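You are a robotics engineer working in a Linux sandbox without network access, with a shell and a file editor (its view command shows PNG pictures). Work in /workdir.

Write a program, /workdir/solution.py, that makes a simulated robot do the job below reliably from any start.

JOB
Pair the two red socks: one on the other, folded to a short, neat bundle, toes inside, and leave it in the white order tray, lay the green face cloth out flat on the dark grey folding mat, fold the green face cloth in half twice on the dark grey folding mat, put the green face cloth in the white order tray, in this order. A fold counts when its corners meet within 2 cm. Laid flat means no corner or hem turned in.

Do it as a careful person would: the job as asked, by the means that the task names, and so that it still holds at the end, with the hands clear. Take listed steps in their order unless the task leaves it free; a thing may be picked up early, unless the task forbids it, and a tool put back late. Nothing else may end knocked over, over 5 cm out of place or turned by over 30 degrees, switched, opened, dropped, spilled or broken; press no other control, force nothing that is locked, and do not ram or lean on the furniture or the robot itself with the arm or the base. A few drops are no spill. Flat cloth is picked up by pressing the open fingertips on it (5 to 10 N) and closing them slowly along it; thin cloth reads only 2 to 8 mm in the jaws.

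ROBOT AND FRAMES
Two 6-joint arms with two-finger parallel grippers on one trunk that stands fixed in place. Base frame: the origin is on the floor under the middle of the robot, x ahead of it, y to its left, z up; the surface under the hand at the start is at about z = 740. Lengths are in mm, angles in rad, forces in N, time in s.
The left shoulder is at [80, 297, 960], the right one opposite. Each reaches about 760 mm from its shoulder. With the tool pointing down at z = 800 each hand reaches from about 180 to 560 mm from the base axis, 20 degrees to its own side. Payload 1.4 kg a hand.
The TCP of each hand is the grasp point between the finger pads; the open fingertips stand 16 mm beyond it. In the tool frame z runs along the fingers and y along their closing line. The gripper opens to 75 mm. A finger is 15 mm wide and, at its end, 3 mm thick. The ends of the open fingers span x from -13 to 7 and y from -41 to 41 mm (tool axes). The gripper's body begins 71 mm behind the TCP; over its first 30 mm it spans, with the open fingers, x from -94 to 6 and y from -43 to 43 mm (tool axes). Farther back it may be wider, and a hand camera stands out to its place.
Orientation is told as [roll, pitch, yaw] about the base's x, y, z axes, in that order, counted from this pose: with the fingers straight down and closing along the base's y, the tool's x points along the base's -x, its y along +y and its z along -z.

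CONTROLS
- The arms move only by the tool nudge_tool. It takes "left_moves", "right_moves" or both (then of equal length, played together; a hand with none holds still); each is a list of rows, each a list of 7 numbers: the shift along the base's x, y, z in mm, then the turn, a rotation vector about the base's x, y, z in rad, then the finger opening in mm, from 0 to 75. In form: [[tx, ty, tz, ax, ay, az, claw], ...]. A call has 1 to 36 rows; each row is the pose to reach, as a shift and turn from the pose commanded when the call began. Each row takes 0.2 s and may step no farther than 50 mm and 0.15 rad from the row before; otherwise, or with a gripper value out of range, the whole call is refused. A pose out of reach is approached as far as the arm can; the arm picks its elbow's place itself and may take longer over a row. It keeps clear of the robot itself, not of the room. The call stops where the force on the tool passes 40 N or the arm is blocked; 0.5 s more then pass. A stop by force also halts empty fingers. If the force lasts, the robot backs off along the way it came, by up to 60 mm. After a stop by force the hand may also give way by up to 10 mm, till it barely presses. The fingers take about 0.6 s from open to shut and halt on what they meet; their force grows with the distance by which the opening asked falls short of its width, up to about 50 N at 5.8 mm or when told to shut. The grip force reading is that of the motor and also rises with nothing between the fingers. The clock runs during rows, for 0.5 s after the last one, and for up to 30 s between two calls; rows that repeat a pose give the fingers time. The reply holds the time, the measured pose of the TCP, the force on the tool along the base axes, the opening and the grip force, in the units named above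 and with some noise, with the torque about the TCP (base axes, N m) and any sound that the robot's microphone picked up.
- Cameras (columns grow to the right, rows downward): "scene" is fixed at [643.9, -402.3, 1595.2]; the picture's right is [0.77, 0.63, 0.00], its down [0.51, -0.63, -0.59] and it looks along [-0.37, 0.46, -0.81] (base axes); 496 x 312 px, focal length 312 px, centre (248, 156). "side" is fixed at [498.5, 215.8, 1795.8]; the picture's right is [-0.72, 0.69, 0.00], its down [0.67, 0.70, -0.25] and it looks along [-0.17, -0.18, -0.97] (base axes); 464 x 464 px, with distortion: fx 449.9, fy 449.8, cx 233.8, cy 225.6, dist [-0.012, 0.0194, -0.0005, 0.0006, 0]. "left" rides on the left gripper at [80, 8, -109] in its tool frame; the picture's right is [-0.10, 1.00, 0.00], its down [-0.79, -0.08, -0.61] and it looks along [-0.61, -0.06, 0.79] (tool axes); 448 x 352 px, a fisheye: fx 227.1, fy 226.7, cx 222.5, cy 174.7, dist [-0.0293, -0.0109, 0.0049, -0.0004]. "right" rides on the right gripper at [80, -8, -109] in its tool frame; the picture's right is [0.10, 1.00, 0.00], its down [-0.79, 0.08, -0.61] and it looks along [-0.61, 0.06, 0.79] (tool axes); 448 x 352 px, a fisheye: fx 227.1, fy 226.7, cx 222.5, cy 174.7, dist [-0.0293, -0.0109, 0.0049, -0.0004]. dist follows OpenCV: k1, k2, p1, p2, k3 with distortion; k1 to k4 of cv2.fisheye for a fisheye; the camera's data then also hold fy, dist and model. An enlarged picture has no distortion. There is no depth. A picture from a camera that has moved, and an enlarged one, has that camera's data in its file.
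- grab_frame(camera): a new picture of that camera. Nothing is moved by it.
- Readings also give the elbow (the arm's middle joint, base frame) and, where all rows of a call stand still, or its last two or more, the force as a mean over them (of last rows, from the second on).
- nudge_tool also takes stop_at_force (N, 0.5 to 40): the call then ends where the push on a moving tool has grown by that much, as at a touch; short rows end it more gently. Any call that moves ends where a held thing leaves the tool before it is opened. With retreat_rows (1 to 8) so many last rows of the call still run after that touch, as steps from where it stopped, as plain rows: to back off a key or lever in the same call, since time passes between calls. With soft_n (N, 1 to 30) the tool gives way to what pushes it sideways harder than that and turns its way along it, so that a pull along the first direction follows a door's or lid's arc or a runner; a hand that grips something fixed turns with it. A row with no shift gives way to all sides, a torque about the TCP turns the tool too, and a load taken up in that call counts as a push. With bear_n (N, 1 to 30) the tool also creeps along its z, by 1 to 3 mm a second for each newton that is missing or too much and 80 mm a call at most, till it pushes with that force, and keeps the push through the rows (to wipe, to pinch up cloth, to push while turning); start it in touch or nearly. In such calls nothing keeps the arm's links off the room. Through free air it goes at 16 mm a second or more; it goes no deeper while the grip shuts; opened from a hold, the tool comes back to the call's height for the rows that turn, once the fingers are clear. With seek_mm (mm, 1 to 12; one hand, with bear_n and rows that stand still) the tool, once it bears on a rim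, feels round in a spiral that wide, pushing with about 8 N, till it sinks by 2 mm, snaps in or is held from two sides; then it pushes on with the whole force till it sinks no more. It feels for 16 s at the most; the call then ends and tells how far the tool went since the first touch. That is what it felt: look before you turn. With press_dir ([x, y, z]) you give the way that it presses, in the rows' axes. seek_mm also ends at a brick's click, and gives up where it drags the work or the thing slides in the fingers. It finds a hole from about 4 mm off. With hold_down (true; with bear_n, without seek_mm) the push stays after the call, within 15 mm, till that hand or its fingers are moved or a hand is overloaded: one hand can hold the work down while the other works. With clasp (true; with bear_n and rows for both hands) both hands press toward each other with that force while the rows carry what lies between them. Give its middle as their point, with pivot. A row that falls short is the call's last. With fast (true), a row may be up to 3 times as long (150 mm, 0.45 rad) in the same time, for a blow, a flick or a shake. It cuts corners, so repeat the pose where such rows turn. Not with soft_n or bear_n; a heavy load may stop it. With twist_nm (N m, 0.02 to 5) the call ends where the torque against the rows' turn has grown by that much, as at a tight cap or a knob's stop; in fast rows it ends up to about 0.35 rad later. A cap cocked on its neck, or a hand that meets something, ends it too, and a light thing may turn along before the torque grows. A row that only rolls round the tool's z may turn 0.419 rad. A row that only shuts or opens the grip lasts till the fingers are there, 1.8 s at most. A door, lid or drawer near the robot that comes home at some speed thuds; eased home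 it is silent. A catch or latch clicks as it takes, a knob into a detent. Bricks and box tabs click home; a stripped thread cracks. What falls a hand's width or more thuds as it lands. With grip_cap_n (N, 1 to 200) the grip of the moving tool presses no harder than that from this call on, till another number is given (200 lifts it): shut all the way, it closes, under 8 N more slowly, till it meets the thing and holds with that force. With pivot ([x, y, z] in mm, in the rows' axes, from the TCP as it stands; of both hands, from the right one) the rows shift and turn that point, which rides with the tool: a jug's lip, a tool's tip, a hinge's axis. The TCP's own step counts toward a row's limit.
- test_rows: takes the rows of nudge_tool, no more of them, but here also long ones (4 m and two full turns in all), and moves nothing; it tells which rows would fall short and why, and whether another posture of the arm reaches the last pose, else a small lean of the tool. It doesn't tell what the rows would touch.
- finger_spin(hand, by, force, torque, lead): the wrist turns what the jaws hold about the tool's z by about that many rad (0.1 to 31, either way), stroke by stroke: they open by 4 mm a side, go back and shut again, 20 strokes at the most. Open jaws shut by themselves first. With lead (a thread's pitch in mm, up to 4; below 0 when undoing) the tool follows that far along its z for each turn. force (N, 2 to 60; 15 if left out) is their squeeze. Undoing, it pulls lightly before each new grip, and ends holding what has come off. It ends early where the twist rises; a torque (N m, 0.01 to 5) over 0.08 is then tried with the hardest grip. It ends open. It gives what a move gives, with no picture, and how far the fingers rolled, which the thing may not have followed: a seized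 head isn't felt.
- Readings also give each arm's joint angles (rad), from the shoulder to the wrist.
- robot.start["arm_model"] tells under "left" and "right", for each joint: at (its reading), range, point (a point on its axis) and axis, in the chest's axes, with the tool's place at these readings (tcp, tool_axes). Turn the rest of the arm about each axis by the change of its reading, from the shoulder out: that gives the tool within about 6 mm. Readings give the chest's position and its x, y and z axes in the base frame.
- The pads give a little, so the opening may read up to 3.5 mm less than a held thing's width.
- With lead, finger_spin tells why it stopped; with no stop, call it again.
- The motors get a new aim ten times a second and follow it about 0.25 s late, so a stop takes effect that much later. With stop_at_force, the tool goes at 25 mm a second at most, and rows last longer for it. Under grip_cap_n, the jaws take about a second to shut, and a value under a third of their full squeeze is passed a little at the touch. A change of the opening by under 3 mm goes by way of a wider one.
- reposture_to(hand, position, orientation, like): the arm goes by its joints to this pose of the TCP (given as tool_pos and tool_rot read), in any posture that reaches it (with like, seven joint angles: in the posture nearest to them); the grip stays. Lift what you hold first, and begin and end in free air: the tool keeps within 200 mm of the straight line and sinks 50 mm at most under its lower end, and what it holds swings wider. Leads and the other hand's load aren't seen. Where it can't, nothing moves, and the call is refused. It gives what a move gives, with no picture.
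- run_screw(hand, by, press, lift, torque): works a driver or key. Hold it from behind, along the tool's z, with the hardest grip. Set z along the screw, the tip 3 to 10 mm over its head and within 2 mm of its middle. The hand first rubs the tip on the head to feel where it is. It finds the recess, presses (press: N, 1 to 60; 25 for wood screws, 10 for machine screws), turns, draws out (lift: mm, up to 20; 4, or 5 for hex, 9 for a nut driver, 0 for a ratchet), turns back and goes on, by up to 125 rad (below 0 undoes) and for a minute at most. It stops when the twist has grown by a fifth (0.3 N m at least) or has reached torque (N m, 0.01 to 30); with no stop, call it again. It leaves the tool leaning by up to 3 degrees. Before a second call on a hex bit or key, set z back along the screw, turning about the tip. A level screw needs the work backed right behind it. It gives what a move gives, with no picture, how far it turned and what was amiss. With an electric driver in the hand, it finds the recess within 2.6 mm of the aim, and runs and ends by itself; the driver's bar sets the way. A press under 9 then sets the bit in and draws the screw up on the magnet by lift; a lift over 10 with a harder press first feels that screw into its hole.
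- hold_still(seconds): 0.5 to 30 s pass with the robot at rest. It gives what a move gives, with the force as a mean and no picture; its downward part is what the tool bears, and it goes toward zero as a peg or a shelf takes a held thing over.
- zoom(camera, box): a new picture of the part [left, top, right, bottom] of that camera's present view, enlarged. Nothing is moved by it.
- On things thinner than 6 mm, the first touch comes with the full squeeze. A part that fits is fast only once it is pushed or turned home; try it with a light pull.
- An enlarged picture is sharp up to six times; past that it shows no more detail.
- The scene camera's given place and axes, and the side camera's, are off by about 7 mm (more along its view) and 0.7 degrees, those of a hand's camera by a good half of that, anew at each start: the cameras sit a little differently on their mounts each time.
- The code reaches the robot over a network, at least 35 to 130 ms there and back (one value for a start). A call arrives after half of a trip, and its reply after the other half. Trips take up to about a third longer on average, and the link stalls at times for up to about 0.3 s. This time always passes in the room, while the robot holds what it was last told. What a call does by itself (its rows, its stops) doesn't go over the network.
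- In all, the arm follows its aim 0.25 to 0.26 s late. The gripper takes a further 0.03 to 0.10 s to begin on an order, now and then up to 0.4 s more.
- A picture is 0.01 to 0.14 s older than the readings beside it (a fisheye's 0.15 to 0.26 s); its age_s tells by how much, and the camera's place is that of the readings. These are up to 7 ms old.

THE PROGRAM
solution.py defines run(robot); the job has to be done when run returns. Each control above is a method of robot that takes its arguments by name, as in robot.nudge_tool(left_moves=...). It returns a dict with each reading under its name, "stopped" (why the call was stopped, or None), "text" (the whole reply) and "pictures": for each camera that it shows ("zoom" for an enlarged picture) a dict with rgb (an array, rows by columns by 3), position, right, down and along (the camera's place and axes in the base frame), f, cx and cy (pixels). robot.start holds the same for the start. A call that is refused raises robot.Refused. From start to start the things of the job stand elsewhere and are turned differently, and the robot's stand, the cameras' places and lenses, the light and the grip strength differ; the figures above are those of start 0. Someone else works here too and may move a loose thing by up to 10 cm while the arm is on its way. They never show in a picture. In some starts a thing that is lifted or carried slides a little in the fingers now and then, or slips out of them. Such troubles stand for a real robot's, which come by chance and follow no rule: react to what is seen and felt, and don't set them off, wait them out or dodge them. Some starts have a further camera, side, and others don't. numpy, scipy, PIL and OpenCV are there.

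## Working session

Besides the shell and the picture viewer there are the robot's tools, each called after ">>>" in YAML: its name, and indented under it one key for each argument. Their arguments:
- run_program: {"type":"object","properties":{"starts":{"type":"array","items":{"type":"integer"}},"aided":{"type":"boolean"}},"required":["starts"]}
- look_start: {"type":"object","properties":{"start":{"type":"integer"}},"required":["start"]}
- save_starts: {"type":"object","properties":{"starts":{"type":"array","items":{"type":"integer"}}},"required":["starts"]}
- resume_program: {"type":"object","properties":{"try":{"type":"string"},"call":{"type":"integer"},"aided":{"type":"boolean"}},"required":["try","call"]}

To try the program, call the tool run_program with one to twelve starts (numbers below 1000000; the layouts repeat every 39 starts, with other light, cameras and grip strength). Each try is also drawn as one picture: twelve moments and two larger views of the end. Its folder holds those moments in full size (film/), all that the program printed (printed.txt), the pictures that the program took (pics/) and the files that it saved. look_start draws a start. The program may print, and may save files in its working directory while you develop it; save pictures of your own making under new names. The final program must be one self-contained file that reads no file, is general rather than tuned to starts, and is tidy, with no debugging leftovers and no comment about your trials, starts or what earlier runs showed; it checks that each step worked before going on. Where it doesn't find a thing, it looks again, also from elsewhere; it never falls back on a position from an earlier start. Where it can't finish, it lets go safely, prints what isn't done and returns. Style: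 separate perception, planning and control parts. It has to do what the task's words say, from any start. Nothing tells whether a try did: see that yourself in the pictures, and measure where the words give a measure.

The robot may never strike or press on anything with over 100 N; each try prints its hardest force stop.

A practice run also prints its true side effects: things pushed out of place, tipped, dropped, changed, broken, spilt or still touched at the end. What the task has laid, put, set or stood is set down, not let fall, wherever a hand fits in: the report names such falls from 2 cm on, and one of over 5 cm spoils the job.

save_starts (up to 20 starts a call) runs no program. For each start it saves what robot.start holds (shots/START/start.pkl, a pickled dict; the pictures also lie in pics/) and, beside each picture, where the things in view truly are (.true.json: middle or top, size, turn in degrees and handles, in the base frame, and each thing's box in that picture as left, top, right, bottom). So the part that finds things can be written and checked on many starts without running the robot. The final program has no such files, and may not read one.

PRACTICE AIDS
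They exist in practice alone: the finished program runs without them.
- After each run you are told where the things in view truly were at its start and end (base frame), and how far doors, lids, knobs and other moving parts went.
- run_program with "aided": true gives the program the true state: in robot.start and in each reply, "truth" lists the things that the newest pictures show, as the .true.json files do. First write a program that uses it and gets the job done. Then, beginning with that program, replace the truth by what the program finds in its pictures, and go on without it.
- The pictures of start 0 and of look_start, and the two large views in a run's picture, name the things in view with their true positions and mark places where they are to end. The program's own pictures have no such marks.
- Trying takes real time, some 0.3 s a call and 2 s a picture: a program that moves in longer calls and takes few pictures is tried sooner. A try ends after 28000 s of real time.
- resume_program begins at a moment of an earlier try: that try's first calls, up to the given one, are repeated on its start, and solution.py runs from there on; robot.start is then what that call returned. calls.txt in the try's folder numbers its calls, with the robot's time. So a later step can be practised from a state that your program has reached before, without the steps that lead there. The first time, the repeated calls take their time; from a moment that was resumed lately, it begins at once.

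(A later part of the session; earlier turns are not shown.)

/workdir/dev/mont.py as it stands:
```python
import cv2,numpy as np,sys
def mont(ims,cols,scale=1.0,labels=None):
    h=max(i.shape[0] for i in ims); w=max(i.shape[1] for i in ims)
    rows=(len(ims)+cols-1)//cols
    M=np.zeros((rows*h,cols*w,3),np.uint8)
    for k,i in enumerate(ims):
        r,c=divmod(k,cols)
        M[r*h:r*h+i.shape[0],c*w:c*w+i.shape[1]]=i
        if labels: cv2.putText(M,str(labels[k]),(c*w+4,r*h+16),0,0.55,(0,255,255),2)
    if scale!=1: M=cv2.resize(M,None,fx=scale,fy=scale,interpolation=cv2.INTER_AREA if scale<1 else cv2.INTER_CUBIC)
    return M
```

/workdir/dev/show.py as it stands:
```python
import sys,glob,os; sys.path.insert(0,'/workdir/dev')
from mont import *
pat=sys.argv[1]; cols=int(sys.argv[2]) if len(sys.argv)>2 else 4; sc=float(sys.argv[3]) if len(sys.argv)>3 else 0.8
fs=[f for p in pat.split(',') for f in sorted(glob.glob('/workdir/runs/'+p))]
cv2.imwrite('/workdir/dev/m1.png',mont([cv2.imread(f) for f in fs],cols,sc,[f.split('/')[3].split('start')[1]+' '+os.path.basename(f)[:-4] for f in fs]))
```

>>> run_program:
  starts: [0,2,10,12,6,7]
  aided: true

```text
start 0: the program ran to its end; ended at 50 s after 37 calls; force stops 0; side effects: none; picture: runs/007_start0/film.png
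truly, at the start (base frame, mm): white order tray top [390.0, 399.0, 745.0], turned 97.0 degrees; red sock middle [287.0, 130.0, 746.0]; red sock middle [437.0, 110.0, 746.0]; green face cloth middle [373.0, -164.0, 760.0]; dark grey folding mat top [350.0, 130.0, 742.0], turned 90.0 degrees; white order tray middle [390.0, 399.0, 761.0], turned -83.0 degrees; brown folding box lid flap middle [330.0, -357.0, 741.0], turned to 0.0 degrees (shut 90.0, open 0.0)
truly, at the end (base frame, mm): white order tray top [390.0, 399.0, 745.0], turned 97.0 degrees; red sock middle [288.0, 140.0, 745.0]; red sock middle [280.0, 147.0, 754.0]; green face cloth middle [373.0, -164.0, 760.0]; dark grey folding mat top [350.0, 130.0, 742.0], turned 90.0 degrees; white order tray middle [390.0, 399.0, 761.0], turned -83.0 degrees
truly, parts that move: brown folding box lid flap turns from 90 (shut) to 0 (open) degrees: 0 at the start, 0 to 0 on the way, 0 at the end; brown folding box left back ear turns from 90 (shut) to 0 (open) degrees: 0 at the start, 0 to 0 on the way, 0 at the end; brown folding box left lid wing turns from 90 (shut) to 0 (open) degrees: 0 at the start, 0 to 0 on the way, 0 at the end; brown folding box back wall turns from 90 (shut) to 0 (open) degrees: -0 at the start, -0 to -0 on the way, -0 at the end; brown folding box left side turns from 90 (shut) to 0 (open) degrees: -0 at the start, -0 to -0 on the way, -0 at the end; brown folding box lid turns from 90 (shut) to 0 (open) degrees: 0 at the start, 0 to 0 on the way, 0 at the end; brown folding box right back ear turns from 90 (shut) to 0 (open) degrees: 0 at the start, 0 to 0 on the way, 0 at the end; brown folding box right lid wing turns from 90 (shut) to 0 (open) degrees: 0 at the start, 0 to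 0 on the way, 0 at the end
wall 9863.059099197388
wall 9982.933304786682

start 2: the program ran to its end; ended at 50 s after 37 calls; force stops 0; side effects: none; picture: runs/007_start2/film.png
truly, at the start (base frame, mm): white order tray top [450.0, 265.0, 744.0], turned 90.0 degrees; red sock middle [387.0, -20.0, 746.0]; red sock middle [537.0, -40.0, 746.0]; green face cloth middle [414.0, -303.0, 760.0]; dark grey folding mat top [450.0, -20.0, 742.0], turned 90.0 degrees; white order tray middle [450.0, 265.0, 760.0], turned -90.0 degrees; brown folding box lid flap middle [430.0, -507.0, 741.0], turned to 0.0 degrees (shut 90.0, open 0.0)
truly, at the end (base frame, mm): white order tray top [450.0, 265.0, 744.0], turned 90.0 degrees; red sock middle [412.0, 8.0, 752.0]; red sock middle [407.0, 21.0, 759.0]; green face cloth middle [414.0, -303.0, 760.0]; dark grey folding mat top [450.0, -20.0, 742.0], turned 90.0 degrees; white order tray middle [450.0, 265.0, 760.0], turned -90.0 degrees
truly, parts that move: brown folding box lid flap turns from 90 (shut) to 0 (open) degrees: 0 at the start, 0 to 0 on the way, 0 at the end; brown folding box left lid wing turns from 90 (shut) to 0 (open) degrees: 0 at the start, 0 to 0 on the way, 0 at the end; brown folding box left back ear turns from 90 (shut) to 0 (open) degrees: 0 at the start, 0 to 0 on the way, 0 at the end; brown folding box lid turns from 90 (shut) to 0 (open) degrees: 0 at the start, 0 to 0 on the way, 0 at the end; brown folding box back wall turns from 90 (shut) to 0 (open) degrees: -0 at the start, -0 to -0 on the way, -0 at the end; brown folding box left side turns from 90 (shut) to 0 (open) degrees: -0 at the start, -0 to -0 on the way, -0 at the end; brown folding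 box right lid wing turns from 90 (shut) to 0 (open) degrees: 0 at the start, 0 to 0 on the way, 0 at the end; brown folding box right back ear turns from 90 (shut) to 0 (open) degrees: 0 at the start, 0 to 0 on the way, 0 at the end
wall 9890.539926290512
wall 23.762840270996094

start 10: the program ran to its end; ended at 61 s after 37 calls; force stops 0; side effects: none; picture: runs/007_start10/film.png
truly, at the start (base frame, mm): white order tray top [450.0, 265.0, 744.0], turned 90.0 degrees; red sock middle [387.0, -20.0, 746.0]; red sock middle [537.0, -40.0, 746.0]; green face cloth middle [469.0, -304.0, 759.0]; dark grey folding mat top [450.0, -20.0, 742.0], turned 90.0 degrees; white order tray middle [450.0, 265.0, 760.0], turned -90.0 degrees
truly, at the end (base frame, mm): white order tray top [450.0, 265.0, 744.0], turned 90.0 degrees; red sock middle [397.0, -14.0, 761.0]; red sock middle [393.0, -11.0, 761.0]; green face cloth middle [469.0, -304.0, 759.0]; dark grey folding mat top [450.0, -20.0, 742.0], turned 90.0 degrees; brown folding box left lid wing middle [328.0, -597.0, 741.0], turned to 0.0 degrees (shut 90.0, open 0.0); brown folding box left back ear middle [317.0, -699.0, 741.0], turned to 0.0 degrees (shut 90.0, open 0.0); brown folding box lid flap middle [430.0, -507.0, 741.0], turned to 0.0 degrees (shut 90.0, open 0.0); brown folding box lid middle [430.0, -600.0, 741.0], turned to 0.0 degrees (shut 90.0, open 0.0); brown folding box back wall middle [430.0, -698.0, 741.0], turned to -0.0 degrees (shut 90.0, open 0.0); brown folding box left side middle [317.0, -802.0, 741.0], turned to -0.0 degrees (shut 90.0, open 0.0); white order tray middle [450.0, 265.0, 760.0], turned -90.0 degrees; brown folding box right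 lid wing middle [532.0, -597.0, 741.0], turned to 0.0 degrees (shut 90.0, open 0.0); brown folding box middle [430.0, -802.0, 741.0], turned 0.0 degrees; brown folding box right back ear middle [543.0, -699.0, 741.0], turned to 0.0 degrees (shut 90.0, open 0.0)
truly, parts that move: brown folding box left lid wing turns from 90 (shut) to 0 (open) degrees: 0 at the start, 0 to 0 on the way, 0 at the end; brown folding box left back ear turns from 90 (shut) to 0 (open) degrees: 0 at the start, 0 to 0 on the way, 0 at the end; brown folding box lid flap turns from 90 (shut) to 0 (open) degrees: 0 at the start, 0 to 0 on the way, 0 at the end; brown folding box lid turns from 90 (shut) to 0 (open) degrees: 0 at the start, 0 to 0 on the way, 0 at the end; brown folding box back wall turns from 90 (shut) to 0 (open) degrees: -0 at the start, -0 to -0 on the way, -0 at the end; brown folding box left side turns from 90 (shut) to 0 (open) degrees: -0 at the start, -0 to -0 on the way, -0 at the end; brown folding box right lid wing turns from 90 (shut) to 0 (open) degrees: 0 at the start, 0 to 0 on the way, 0 at the end; brown folding box right back ear turns from 90 (shut) to 0 (open) degrees: 0 at the start, 0 to 0 on the way, 0 at the end
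wall 9864.521564483643
wall 118.76947402954102

start 12: the program ran to its end; ended at 54 s after 37 calls; force stops 0; side effects: none; picture: runs/007_start12/film.png
truly, at the start (base frame, mm): white order tray top [500.0, 415.0, 744.0], turned 90.0 degrees; red sock middle [437.0, 130.0, 746.0]; red sock middle [587.0, 110.0, 746.0]; green face cloth middle [494.0, -138.0, 759.0]; dark grey folding mat top [500.0, 130.0, 742.0], turned 90.0 degrees; white order tray middle [500.0, 415.0, 760.0], turned -90.0 degrees
truly, at the end (base frame, mm): white order tray top [500.0, 415.0, 744.0], turned 90.0 degrees; red sock middle [433.0, 131.0, 745.0]; red sock middle [439.0, 153.0, 754.0]; green face cloth middle [494.0, -138.0, 759.0]; dark grey folding mat top [500.0, 130.0, 742.0], turned 90.0 degrees; white order tray middle [500.0, 415.0, 760.0], turned -90.0 degrees
truly, parts that move: brown folding box left back ear turns from 90 (shut) to 0 (open) degrees: 0 at the start, 0 to 0 on the way, 0 at the end; brown folding box left lid wing turns from 90 (shut) to 0 (open) degrees: 0 at the start, 0 to 0 on the way, 0 at the end; brown folding box left side turns from 90 (shut) to 0 (open) degrees: -0 at the start, -0 to -0 on the way, -0 at the end; brown folding box back wall turns from 90 (shut) to 0 (open) degrees: -0 at the start, -0 to -0 on the way, -0 at the end; brown folding box lid turns from 90 (shut) to 0 (open) degrees: 0 at the start, 0 to 0 on the way, 0 at the end; brown folding box left front ear turns from 90 (shut) to 0 (open) degrees: -0 at the start, -0 to -0 on the way, -0 at the end; brown folding box lid flap turns from 90 (shut) to 0 (open) degrees: 0 at the start, 0 to 0 on the way, 0 at the end; brown folding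 box front wall turns from 90 (shut) to 0 (open) degrees: -0 at the start, -0 to -0 on the way, -0 at the end
wall 9864.60768198967
wall 48.08938002586365

start 6: the program ran to its end; ended at 75 s after 53 calls; force stops 0; side effects: none; picture: runs/007_start6/film.png
truly, at the start (base frame, mm): white order tray top [450.0, 365.0, 744.0], turned 90.0 degrees; red sock middle [387.0, 80.0, 746.0]; red sock middle [576.0, 54.0, 746.0]; green face cloth middle [474.0, -202.0, 758.0]; dark grey folding mat top [450.0, 80.0, 742.0], turned 90.0 degrees; white order tray middle [450.0, 365.0, 760.0], turned -90.0 degrees; brown folding box lid flap middle [430.0, -407.0, 741.0], turned to 0.0 degrees (shut 90.0, open 0.0)
truly, at the end (base frame, mm): white order tray top [450.0, 365.0, 744.0], turned 90.0 degrees; red sock middle [406.0, 108.0, 752.0]; red sock middle [403.0, 121.0, 758.0]; green face cloth middle [474.0, -202.0, 758.0]; dark grey folding mat top [450.0, 80.0, 742.0], turned 90.0 degrees; white order tray middle [450.0, 365.0, 760.0], turned -90.0 degrees
truly, parts that move: brown folding box lid flap turns from 90 (shut) to 0 (open) degrees: 0 at the start, 0 to 0 on the way, 0 at the end; brown folding box left lid wing turns from 90 (shut) to 0 (open) degrees: 0 at the start, 0 to 0 on the way, 0 at the end; brown folding box left back ear turns from 90 (shut) to 0 (open) degrees: 0 at the start, 0 to 0 on the way, 0 at the end; brown folding box left side turns from 90 (shut) to 0 (open) degrees: -0 at the start, -0 to -0 on the way, -0 at the end; brown folding box lid turns from 90 (shut) to 0 (open) degrees: 0 at the start, 0 to 0 on the way, 0 at the end; brown folding box back wall turns from 90 (shut) to 0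 (open) degrees: -0 at the start, -0 to -0 on the way, -0 at the end; brown folding box left front ear turns from 90 (shut) to 0 (open) degrees: -0 at the start, -0 to -0 on the way, -0 at the end; brown folding box right lid wing turns from 90 (shut) to 0 (open) degrees: 0 at the start, 0 to 0 on the way, 0 at the end
wall 9862.227519512177
wall 78.85670590400696

start 7: the program ran to its end; ended at 84 s after 53 calls; force stops 0; side effects: none; picture: runs/007_start7/film.png
truly, at the start (base frame, mm): white order tray top [350.0, 365.0, 744.0], turned 90.0 degrees; red sock middle [287.0, 80.0, 746.0]; red sock middle [437.0, 60.0, 746.0]; green face cloth middle [331.0, -201.0, 759.0]; dark grey folding mat top [350.0, 80.0, 742.0], turned 90.0 degrees; white order tray middle [350.0, 365.0, 760.0], turned -90.0 degrees; brown folding box lid flap middle [330.0, -407.0, 741.0], turned to 0.0 degrees (shut 90.0, open 0.0)
truly, at the end (base frame, mm): white order tray top [350.0, 365.0, 744.0], turned 90.0 degrees; red sock middle [283.0, 60.0, 751.0]; red sock middle [269.0, 57.0, 754.0]; green face cloth middle [331.0, -201.0, 759.0]; dark grey folding mat top [350.0, 80.0, 742.0], turned 90.0 degrees; brown folding box left lid wing middle [228.0, -497.0, 741.0], turned to 0.0 degrees (shut 90.0, open 0.0); brown folding box left back ear middle [217.0, -599.0, 741.0], turned to 0.0 degrees (shut 90.0, open 0.0); brown folding box lid middle [330.0, -500.0, 741.0], turned to 0.0 degrees (shut 90.0, open 0.0); brown folding box back wall middle [330.0, -598.0, 741.0], turned to -0.0 degrees (shut 90.0, open 0.0); brown folding box lid flap middle [330.0, -407.0, 741.0], turned to 0.0 degrees (shut 90.0, open 0.0); brown folding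 box left side middle [217.0, -702.0, 741.0], turned to -0.0 degrees (shut 90.0, open 0.0); white order tray middle [350.0, 365.0, 760.0], turned -90.0 degrees; brown folding box middle [330.0, -702.0, 741.0], turned 0.0 degrees; brown folding box right lid wing middle [432.0, -497.0, 741.0], turned to 0.0 degrees (shut 90.0, open 0.0); brown folding box right back ear middle [443.0, -599.0, 741.0], turned to 0.0 degrees (shut 90.0, open 0.0); brown folding box right side middle [443.0, -702.0, 741.0], turned to -0.0 degrees (shut 90.0, open 0.0)
truly, parts that move: brown folding box lid flap turns from 90 (shut) to 0 (open) degrees: 0 at the start, 0 to 0 on the way, 0 at the end; brown folding box left lid wing turns from 90 (shut) to 0 (open) degrees: 0 at the start, 0 to 0 on the way, 0 at the end; brown folding box left back ear turns from 90 (shut) to 0 (open) degrees: 0 at the start, 0 to 0 on the way, 0 at the end; brown folding box lid turns from 90 (shut) to 0 (open) degrees: 0 at the start, 0 to 0 on the way, 0 at the end; brown folding box back wall turns from 90 (shut) to 0 (open) degrees: -0 at the start, -0 to -0 on the way, -0 at the end; brown folding box left side turns from 90 (shut) to 0 (open) degrees: -0 at the start, -0 to -0 on the way, -0 at the end; brown folding box right lid wing turns from 90 (shut) to 0 (open) degrees: 0 at the start, 0 to 0 on the way, 0 at the end; brown folding box right back ear turns from 90 (shut) to 0 (open) degrees: 0 at the start, 0 to 0 on the way, 0 at the end
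wall 9887.974226236343
wall 86.32801079750061
```

```bash
cd /workdir; cat runs/007*/printed.txt | tr '\n' ' '; cut -c1-330 runs/007_start2/log.txt; grep -h 'STOP\|!' runs/007*/log.txt; python3 dev/show.py "007*/s*.png" 5 0.7
```

```text
wall 9863.059099197388 wall 9982.933304786682 wall 9864.521564483643 wall 118.76947402954102 wall 9864.60768198967 wall 48.08938002586365 wall 9890.539926290512 wall 23.762840270996094 wall 9862.227519512177 wall 78.85670590400696 wall 9887.974226236343 wall 86.32801079750061 #1 [3|2] nudge  L12 [226.2 514.6 939.4] Fz=-2.6 g=74.9/0 R12 [ 225.1 -518.3  941.7] Fz=-2.4 g=74.9/0
#3 [7|7] nudge  L17 [567.6  64.1 774.3] Fz=1.7 g=36.3/0 R17 [ 472.9 -119.4  775.8] Fz=1.6 g=36.2/0
#4 [8|8] nudge  L2 [570.   64.9 747.1] Fz=2.1 g=36.3/0 R2 [ 475.3 -119.7  747. ] Fz=2.9 g=36.2/0
#5 [9|12] nudge  L2 [572.   63.9 740.5] Fz=7.7 g=36.3/0 R2 [ 476.  -120.4  740.7] Fz=6.8 g=36.2/0
#6 [11|21] nudge  L7 [574.7  63.8 740.6] Fz=7.4 g=3.4/8 R7 [ 476.9 -121.6  740.7] Fz=7.7 g=3.9/10
#7 [12|25] nudge  L2 [575.7  63.1 742.6] Fz=2.1 g=3.4/7 R2 [ 477.3 -120.9  741.5] Fz=3.2 g=3.9/10
#8 [15|40] nudge  L11 [416.6  84.1 766.6] Fz=-1.0 g=3.4/7 R11 [327.2 -98.4 773.7] Fz=1.1 g=3.9/10
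#9 [16|45] nudge  L2 [425.8  80.9 763.6] Fz=2.9 g=3.4/7 R2 [327.7 -99.3 755.4] Fz=3.5 g=3.9/10
#10 [17|50] nudge  L2 [419.1  85.  752.3] Fz=3.0 g=3.4/7 R2 [ 326.  -100.8  749.6] Fz=2.8 g=3.9/10
#11 [19|56] nudge  L5 [419.7  84.8 752.4] Fz=3.5 g=38.1/0 R5 [ 325.5 -102.3  748.9] Fz=2.1 g=37.4/0
#12 [20|59] nudge  L2 [420.3  84.8 752.7] Fz=0.4 g=38.1/0 R2 [ 326.  -102.7  749.1] Fz=0.4 g=37.4/0
#13 [24|67] nudge  L15 [233.  518.4 938.6] Fz=-2.4 g=74.9/0 R15 [ 231.3 -521.4  938.7] Fz=-2.7 g=74.5/0
[{'name': 'red sock', 'centre': [387.0, -20.0, 745.0], 'corners': [[286.0, -124.0, 746.0], [332.0, -136.0, 746.0], [453.0, 117.0, 746.0], [395.0, 117.0, 748.0]], 'top_z': 753.0}, {'name': 'red sock', 'centre': [379.0, -15.0, 753.0], 'corners': [[288.0, -125.0, 755.0], [327.0, -127.0, 752.0], [444.0, 97.0, 750.0], [405.0, 116.0, 
#15 [27|70] nudge  R13 [ 307.  -112.5  773.5] Fz=1.7 g=43.4/0
#16 [28|73] nudge  R2 [ 311.3 -110.5  751.3] Fz=2.4 g=43.4/0
#17 [29|79] nudge  R2 [ 303.3 -115.9  741.1] Fz=3.5 g=43.4/0
#18 [31|89] nudge  R7 [ 303.  -116.8  740.3] Fz=0.5 g=6.9/8
#19 [32|94] nudge  R2 [ 303.4 -115.6  740.9] Fz=-3.3 g=6.9/8
#20 [34|102] nudge  R4 [364.7 -61.8 814.1] Fz=-0.5 g=6.8/8
#22 [35|110] nudge  R5 [393.7 -27.7 805.2] Fz=0.1 g=6.7/7 !right hand out of reach,: row 3 (row 3: joint 4 at its end (1 is at the shoulder); short by 20.0 mm and 0.122 rad)
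#23 [36|115] nudge  R2 [391.8 -30.2 807.6] Fz=0.5 g=59.8/0 !right hand out of reach,: row 2 (row 2: joint 4 at its end (1 is at the shoulder); short by 4.0 mm and 0.0 rad)
#24 [37|118] nudge  R2 [391.1 -30.5 809.5] Fz=1.1 g=59.8/0 !right hand out of reach,: row 1 (row 1: joint 4 at its end (1 is at the shoulder); short by 29.0 mm and 0.0 rad)
#25 [38|120] nudge  R14 [389.9 -32.4 809.8] Fz=-0.6 g=59.8/0 !right hand out of reach,: row 1 (row 1: joint 4 at its end (1 is at the shoulder); short by 14.0 mm and 0.0 rad)
[{'name': 'red sock', 'centre': [412.0, 8.0, 752.0], 'corners': [[362.0, -40.0, 760.0], [429.0, -73.0, 745.0], [451.0, 121.0, 746.0], [393.0, 117.0, 748.0]], 'top_z': 776.0}, {'name': 'red sock', 'centre': [407.0, 21.0, 759.0], 'corners': [[364.0, -18.0, 784.0], [418.0, -46.0, 752.0], [443.0, 100.0, 750.0], [403.0, 117.0, 759.0]
#27 [42|124] nudge  L19 [403.5 134.  848.8] Fz=-1.2 g=45.6/0 !left hand out of reach, : row 15 (row 15: the arm would meet the other arm; short by 6.0 mm and 0.035 rad)
#28 [43|125] nudge  L6 [411.5 122.7 825.4] Fz=0.8 g=43.9/0 !left hand out of reach, : row 2 (row 2: the arm would meet the other arm; short by 7.0 mm and 0.0 rad)
#29 [44|126] nudge  L2 [413.7 121.5 825.5] Fz=2.8 g=43.9/0 !left hand out of reach, : row 1 (row 1: the arm would meet the other arm; short by 9.0 mm and 0.035 rad)
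#30 [46|128] nudge  L7 [413.3 121.2 824.9] Fz=2.4 g=0.0/44
#31 [47|128] nudge  L2 [413.8 121.2 825.6] Fz=-0.7 g=0.0/45 !left hand out of reach, : row 2 (row 2: the arm would meet the other arm; short by 9.0 mm and 0.035 rad)
#32 [47|129] nudge  L15 [413.6 119.8 825.3] Fz=-0.8 g=0.0/44 !left hand out of reach, : row 1 (row 1: the arm would meet the other arm; short by 18.0 mm and 0.07 rad)
#33 [48|130] nudge  L2 [412.7 118.1 825.7] Fz=1.2 g=59.6/0 !left hand out of reach, : row 2 (row 2: the arm would meet the other arm; short by 4.0 mm and 0.0 rad)
#34 [49|131] nudge  L2 [412.4 117.1 825.6] Fz=-1.3 g=59.6/0 !left hand out of reach, : row 1 (row 1: the arm would meet the other arm; short by 28.0 mm and 0.0 rad)
#35 [50|132] nudge  L16 [412.5 117.  825.7] Fz=-1.6 g=59.6/0 !left hand out of reach, : row 1 (row 1: the arm would meet the other arm; short by 33.0 mm and 0.0 rad)
[{'name': 'red sock', 'centre': [412.0, 8.0, 752.0], 'corners': [[362.0, -40.0, 760.0], [429.0, -73.0, 745.0], [451.0, 121.0, 746.0], [393.0, 117.0, 748.0]], 'top_z': 776.0}, {'name': 'red sock', 'centre': [407.0, 21.0, 759.0], 'corners': [[364.0, -18.0, 784.0], [418.0, -46.0, 752.0], [443.0, 100.0, 750.0], [403.0, 117.0, 759.0]
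#9 [16|46] nudge  L2 [331.4 235.5 754. ] Fz=2.7 g=2.7/51 R2 [236.5  53.3 761.9] Fz=2.0 g=3.7/5 !right hand out of reach,: row 2 (row 2: the arm would meet the robot's body; short by 6.0 mm and 0.0 rad)
#10 [17|51] nudge  L2 [329.9 235.3 749.8] Fz=1.2 g=2.7/50 R2 [236.3  53.1 760.6] Fz=2.0 g=3.7/5 !right hand out of reach,: row 2 (row 2: the arm would meet the robot's body; short by 8.0 mm and 0.017 rad)
#15 [25|71] nudge  R16 [ 223.  -326.7  896.1] Fz=1.7 g=74.6/0 !right hand out of reach,: row 5 (row 5: the arm would meet the robot's body; short by 13.0 mm and 0.035 rad)
#16 [26|72] nudge  R20 [ 225.1 -326.   896.2] Fz=2.7 g=74.6/0 !right hand out of reach,: row 1 (row 1: the arm would meet the robot's body; short by 19.0 mm and 0.0 rad)
#17 [26|73] nudge  R2 [ 225.1 -326.   896.1] Fz=1.8 g=74.6/0 !right hand out of reach,: row 1 (row 1: the arm would meet the robot's body; short by 3.0 mm and 0.017 rad)
#20 [30|76] nudge  R16 [ 230.  -312.6  899.7] Fz=2.0 g=0.0/39 !right hand out of reach,: row 1 (row 1: the arm would meet the robot's body; short by 16.0 mm and 0.035 rad)
#22 [34|80] nudge  R19 [287.6 105.  806.2] Fz=1.2 g=0.0/39 !right hand out of reach,: row 16 (row 16: joint 4 at its end (1 is at the shoulder); short by 25.0 mm and 0.122 rad)
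#23 [35|81] nudge  R2 [287.2 104.4 806.2] Fz=-0.3 g=59.7/0 !right hand out of reach,: row 2 (row 2: joint 4 at its end (1 is at the shoulder); short by 4.0 mm and 0.0 rad)
#24 [36|81] nudge  R2 [287.1 104.2 806.5] Fz=-0.3 g=59.7/0 !right hand out of reach,: row 1 (row 1: joint 4 at its end (1 is at the shoulder); short by 28.0 mm and 0.0 rad)
#25 [37|82] nudge  R17 [286.1 101.7 807.4] Fz=-1.6 g=59.7/0 !right hand out of reach,: row 1 (row 1: joint 4 at its end (1 is at the shoulder); short by 19.0 mm and 0.0 rad)
#32 [48|112] nudge  L13 [325.2 257.6 759.9] Fz=-5.3 g=8.5/9 !left hand out of reach, : row 2 (row 2: the arm would meet the other arm; short by 16.0 mm and 0.07 rad)
#34 [49|117] nudge  L2 [326.8 260.2 768.6] Fz=-8.1 g=59.0/0 !left hand out of reach, : row 1 (row 1: the arm would meet the other arm; short by 22.0 mm and 0.0 rad)
#35 [50|118] nudge  L19 [325.  261.1 771.4] Fz=-7.9 g=59.0/0 !left hand out of reach, : row 1 (row 1: the arm would meet the other arm; short by 27.0 mm and 0.0 rad)
#35 [60|253] nudge  L15 [379.6 -63.5 840.1] Fz=-1.8 g=60.2/0 !left hand out of reach, : row 1 (row 1: joint 4 at its end (1 is at the shoulder); short by 10.0 mm and 0.0 rad)
#20 [36|123] nudge  R4 [401.5  82.6 813. ] Fz=0.7 g=5.7/38 !right hand out of reach,: w 4 (row 4: the arm can't take that pose from this posture; short by 17.0 mm and 0.07 rad)
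#22 [37|136] nudge  R6 [400.1  81.3 814.3] Fz=1.2 g=5.7/38 !right hand out of reach,:  1 (row 1: the arm can't take that pose from this posture; short by 20.0 mm and 0.105 rad)
#23 [38|145] nudge  R2 [400.   82.7 815.7] Fz=1.2 g=60.5/0 !right hand out of reach,: w 2 (row 2: the arm can't take that pose from this posture; short by 5.0 mm and 0.017 rad)
#24 [39|146] nudge  R2 [399.9  82.3 817.5] Fz=1.8 g=60.5/0 !right hand out of reach,:  1 (row 1: the arm can't take that pose from this posture; short by 29.0 mm and 0.017 rad)
#25 [40|146] nudge  R16 [397.2  79.1 822.6] Fz=-0.1 g=60.5/0 !right hand out of reach,:  1 (row 1: the arm can't take that pose from this posture; short by 32.0 mm and 0.017 rad)
#32 [51|176] nudge  L14 [465.5 232.5 788.3] Fz=-4.7 g=8.0/8 !left hand out of reach, : row 6 (row 6: the arm would meet the other arm; short by 18.0 mm and 0.07 rad)
#33 [52|180] nudge  L2 [470.7 234.  790. ] Fz=-5.3 g=59.6/0 !left hand out of reach, : row 2 (row 2: the arm would meet the other arm; short by 5.0 mm and 0.0 rad)
#34 [53|181] nudge  L2 [471.6 235.6 801.1] Fz=-8.0 g=59.6/0 !left hand out of reach, : row 1 (row 1: the arm would meet the other arm; short by 10.0 mm and 0.0 rad)
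#35 [54|182] nudge  L18 [470.9 236.7 803.6] Fz=-10.1 g=59.6/0 !left hand out of reach, : row 1 (row 1: the arm would meet the other arm; short by 25.0 mm and 0.0 rad)
#22 [35|110] nudge  R5 [393.7 -27.7 805.2] Fz=0.1 g=6.7/7 !right hand out of reach,: row 3 (row 3: joint 4 at its end (1 is at the shoulder); short by 20.0 mm and 0.122 rad)
#23 [36|115] nudge  R2 [391.8 -30.2 807.6] Fz=0.5 g=59.8/0 !right hand out of reach,: row 2 (row 2: joint 4 at its end (1 is at the shoulder); short by 4.0 mm and 0.0 rad)
#24 [37|118] nudge  R2 [391.1 -30.5 809.5] Fz=1.1 g=59.8/0 !right hand out of reach,: row 1 (row 1: joint 4 at its end (1 is at the shoulder); short by 29.0 mm and 0.0 rad)
#25 [38|120] nudge  R14 [389.9 -32.4 809.8] Fz=-0.6 g=59.8/0 !right hand out of reach,: row 1 (row 1: joint 4 at its end (1 is at the shoulder); short by 14.0 mm and 0.0 rad)
#27 [42|124] nudge  L19 [403.5 134.  848.8] Fz=-1.2 g=45.6/0 !left hand out of reach, : row 15 (row 15: the arm would meet the other arm; short by 6.0 mm and 0.035 rad)
#28 [43|125] nudge  L6 [411.5 122.7 825.4] Fz=0.8 g=43.9/0 !left hand out of reach, : row 2 (row 2: the arm would meet the other arm; short by 7.0 mm and 0.0 rad)
#29 [44|126] nudge  L2 [413.7 121.5 825.5] Fz=2.8 g=43.9/0 !left hand out of reach, : row 1 (row 1: the arm would meet the other arm; short by 9.0 mm and 0.035 rad)
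#31 [47|128] nudge  L2 [413.8 121.2 825.6] Fz=-0.7 g=0.0/45 !left hand out of reach, : row 2 (row 2: the arm would meet the other arm; short by 9.0 mm and 0.035 rad)
#32 [47|129] nudge  L15 [413.6 119.8 825.3] Fz=-0.8 g=0.0/44 !left hand out of reach, : row 1 (row 1: the arm would meet the other arm; short by 18.0 mm and 0.07 rad)
#33 [48|130] nudge  L2 [412.7 118.1 825.7] Fz=1.2 g=59.6/0 !left hand out of reach, : row 2 (row 2: the arm would meet the other arm; short by 4.0 mm and 0.0 rad)
#34 [49|131] nudge  L2 [412.4 117.1 825.6] Fz=-1.3 g=59.6/0 !left hand out of reach, : row 1 (row 1: the arm would meet the other arm; short by 28.0 mm and 0.0 rad)
#35 [50|132] nudge  L16 [412.5 117.  825.7] Fz=-1.6 g=59.6/0 !left hand out of reach, : row 1 (row 1: the arm would meet the other arm; short by 33.0 mm and 0.0 rad)
#38 [57|161] nudge  R5 [378.   55.  814.5] Fz=0.1 g=4.5/51 !right hand out of reach,: row 1 (row 1: joint 4 at its end (1 is at the shoulder); short by 12.0 mm and 0.052 rad)
#39 [58|167] nudge  R2 [369.5  44.8 803.2] Fz=-0.8 g=59.7/0 !right hand out of reach,: row 2 (row 2: joint 4 at its end (1 is at the shoulder); short by 5.0 mm and 0.0 rad)
#40 [59|170] nudge  R2 [368.7  43.9 801.8] Fz=-2.4 g=59.7/0 !right hand out of reach,: row 1 (row 1: joint 4 at its end (1 is at the shoulder); short by 29.0 mm and 0.0 rad)
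#41 [60|171] nudge  R16 [370.4  45.4 811.9] Fz=-1.9 g=59.7/0 !right hand out of reach,: row 1 (row 1: joint 4 at its end (1 is at the shoulder); short by 20.0 mm and 0.0 rad)
#48 [72|208] nudge  L14 [419.9 197.3 765.7] Fz=-6.2 g=6.1/12 !left hand out of reach, : row 4 (row 4: the arm would meet the other arm; short by 19.0 mm and 0.07 rad)
#49 [73|212] nudge  L2 [433.3 198.1 769.1] Fz=-5.0 g=59.5/0 !left hand out of reach, : row 2 (row 2: the arm would meet the other arm; short by 6.0 mm and 0.0 rad)
#50 [74|214] nudge  L2 [433.4 198.  769.2] Fz=-6.0 g=59.5/0 !left hand out of reach, : row 1 (row 1: the arm would meet the other arm; short by 32.0 mm and 0.0 rad)
#51 [74|215] nudge  L19 [433.4 198.  769.3] Fz=-4.0 g=59.5/0 !left hand out of reach, : row 1 (row 1: the arm would meet the other arm; short by 29.0 mm and 0.0 rad)
#25 [37|93] nudge  L2 [320.  187.3 752.6] Fz=2.3 g=3.9/9 R2 [226.6   3.2 763.3] Fz=1.9 g=3.4/21 !right hand out of reach,: row 2 (row 2: the arm would meet the robot's body; short by 14.0 mm and 0.0 rad)
#26 [38|103] nudge  L2 [319.7 187.3 749.2] Fz=2.3 g=3.9/9 R2 [226.5   3.  762.8] Fz=3.2 g=3.4/22 !right hand out of reach,: row 2 (row 2: the arm would meet the robot's body; short by 6.0 mm and 0.017 rad)
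#31 [53|137] nudge  R15 [196.1 -18.5 815.9] Fz=1.9 g=50.1/0 !right hand out of reach,: row 13 (row 13: the arm would meet the robot's body; short by 15.0 mm and 0.0 rad)
#32 [54|138] nudge  R4 [199.2 -14.4 814.5] Fz=2.9 g=50.1/0 !right hand out of reach,: row 1 (row 1: the arm would meet the robot's body; short by 13.0 mm and 0.0 rad)
#33 [54|139] nudge  R2 [199.5 -14.1 814.3] Fz=2.1 g=50.1/0 !right hand out of reach,: row 1 (row 1: the arm would meet the robot's body; short by 7.0 mm and 0.017 rad)
```

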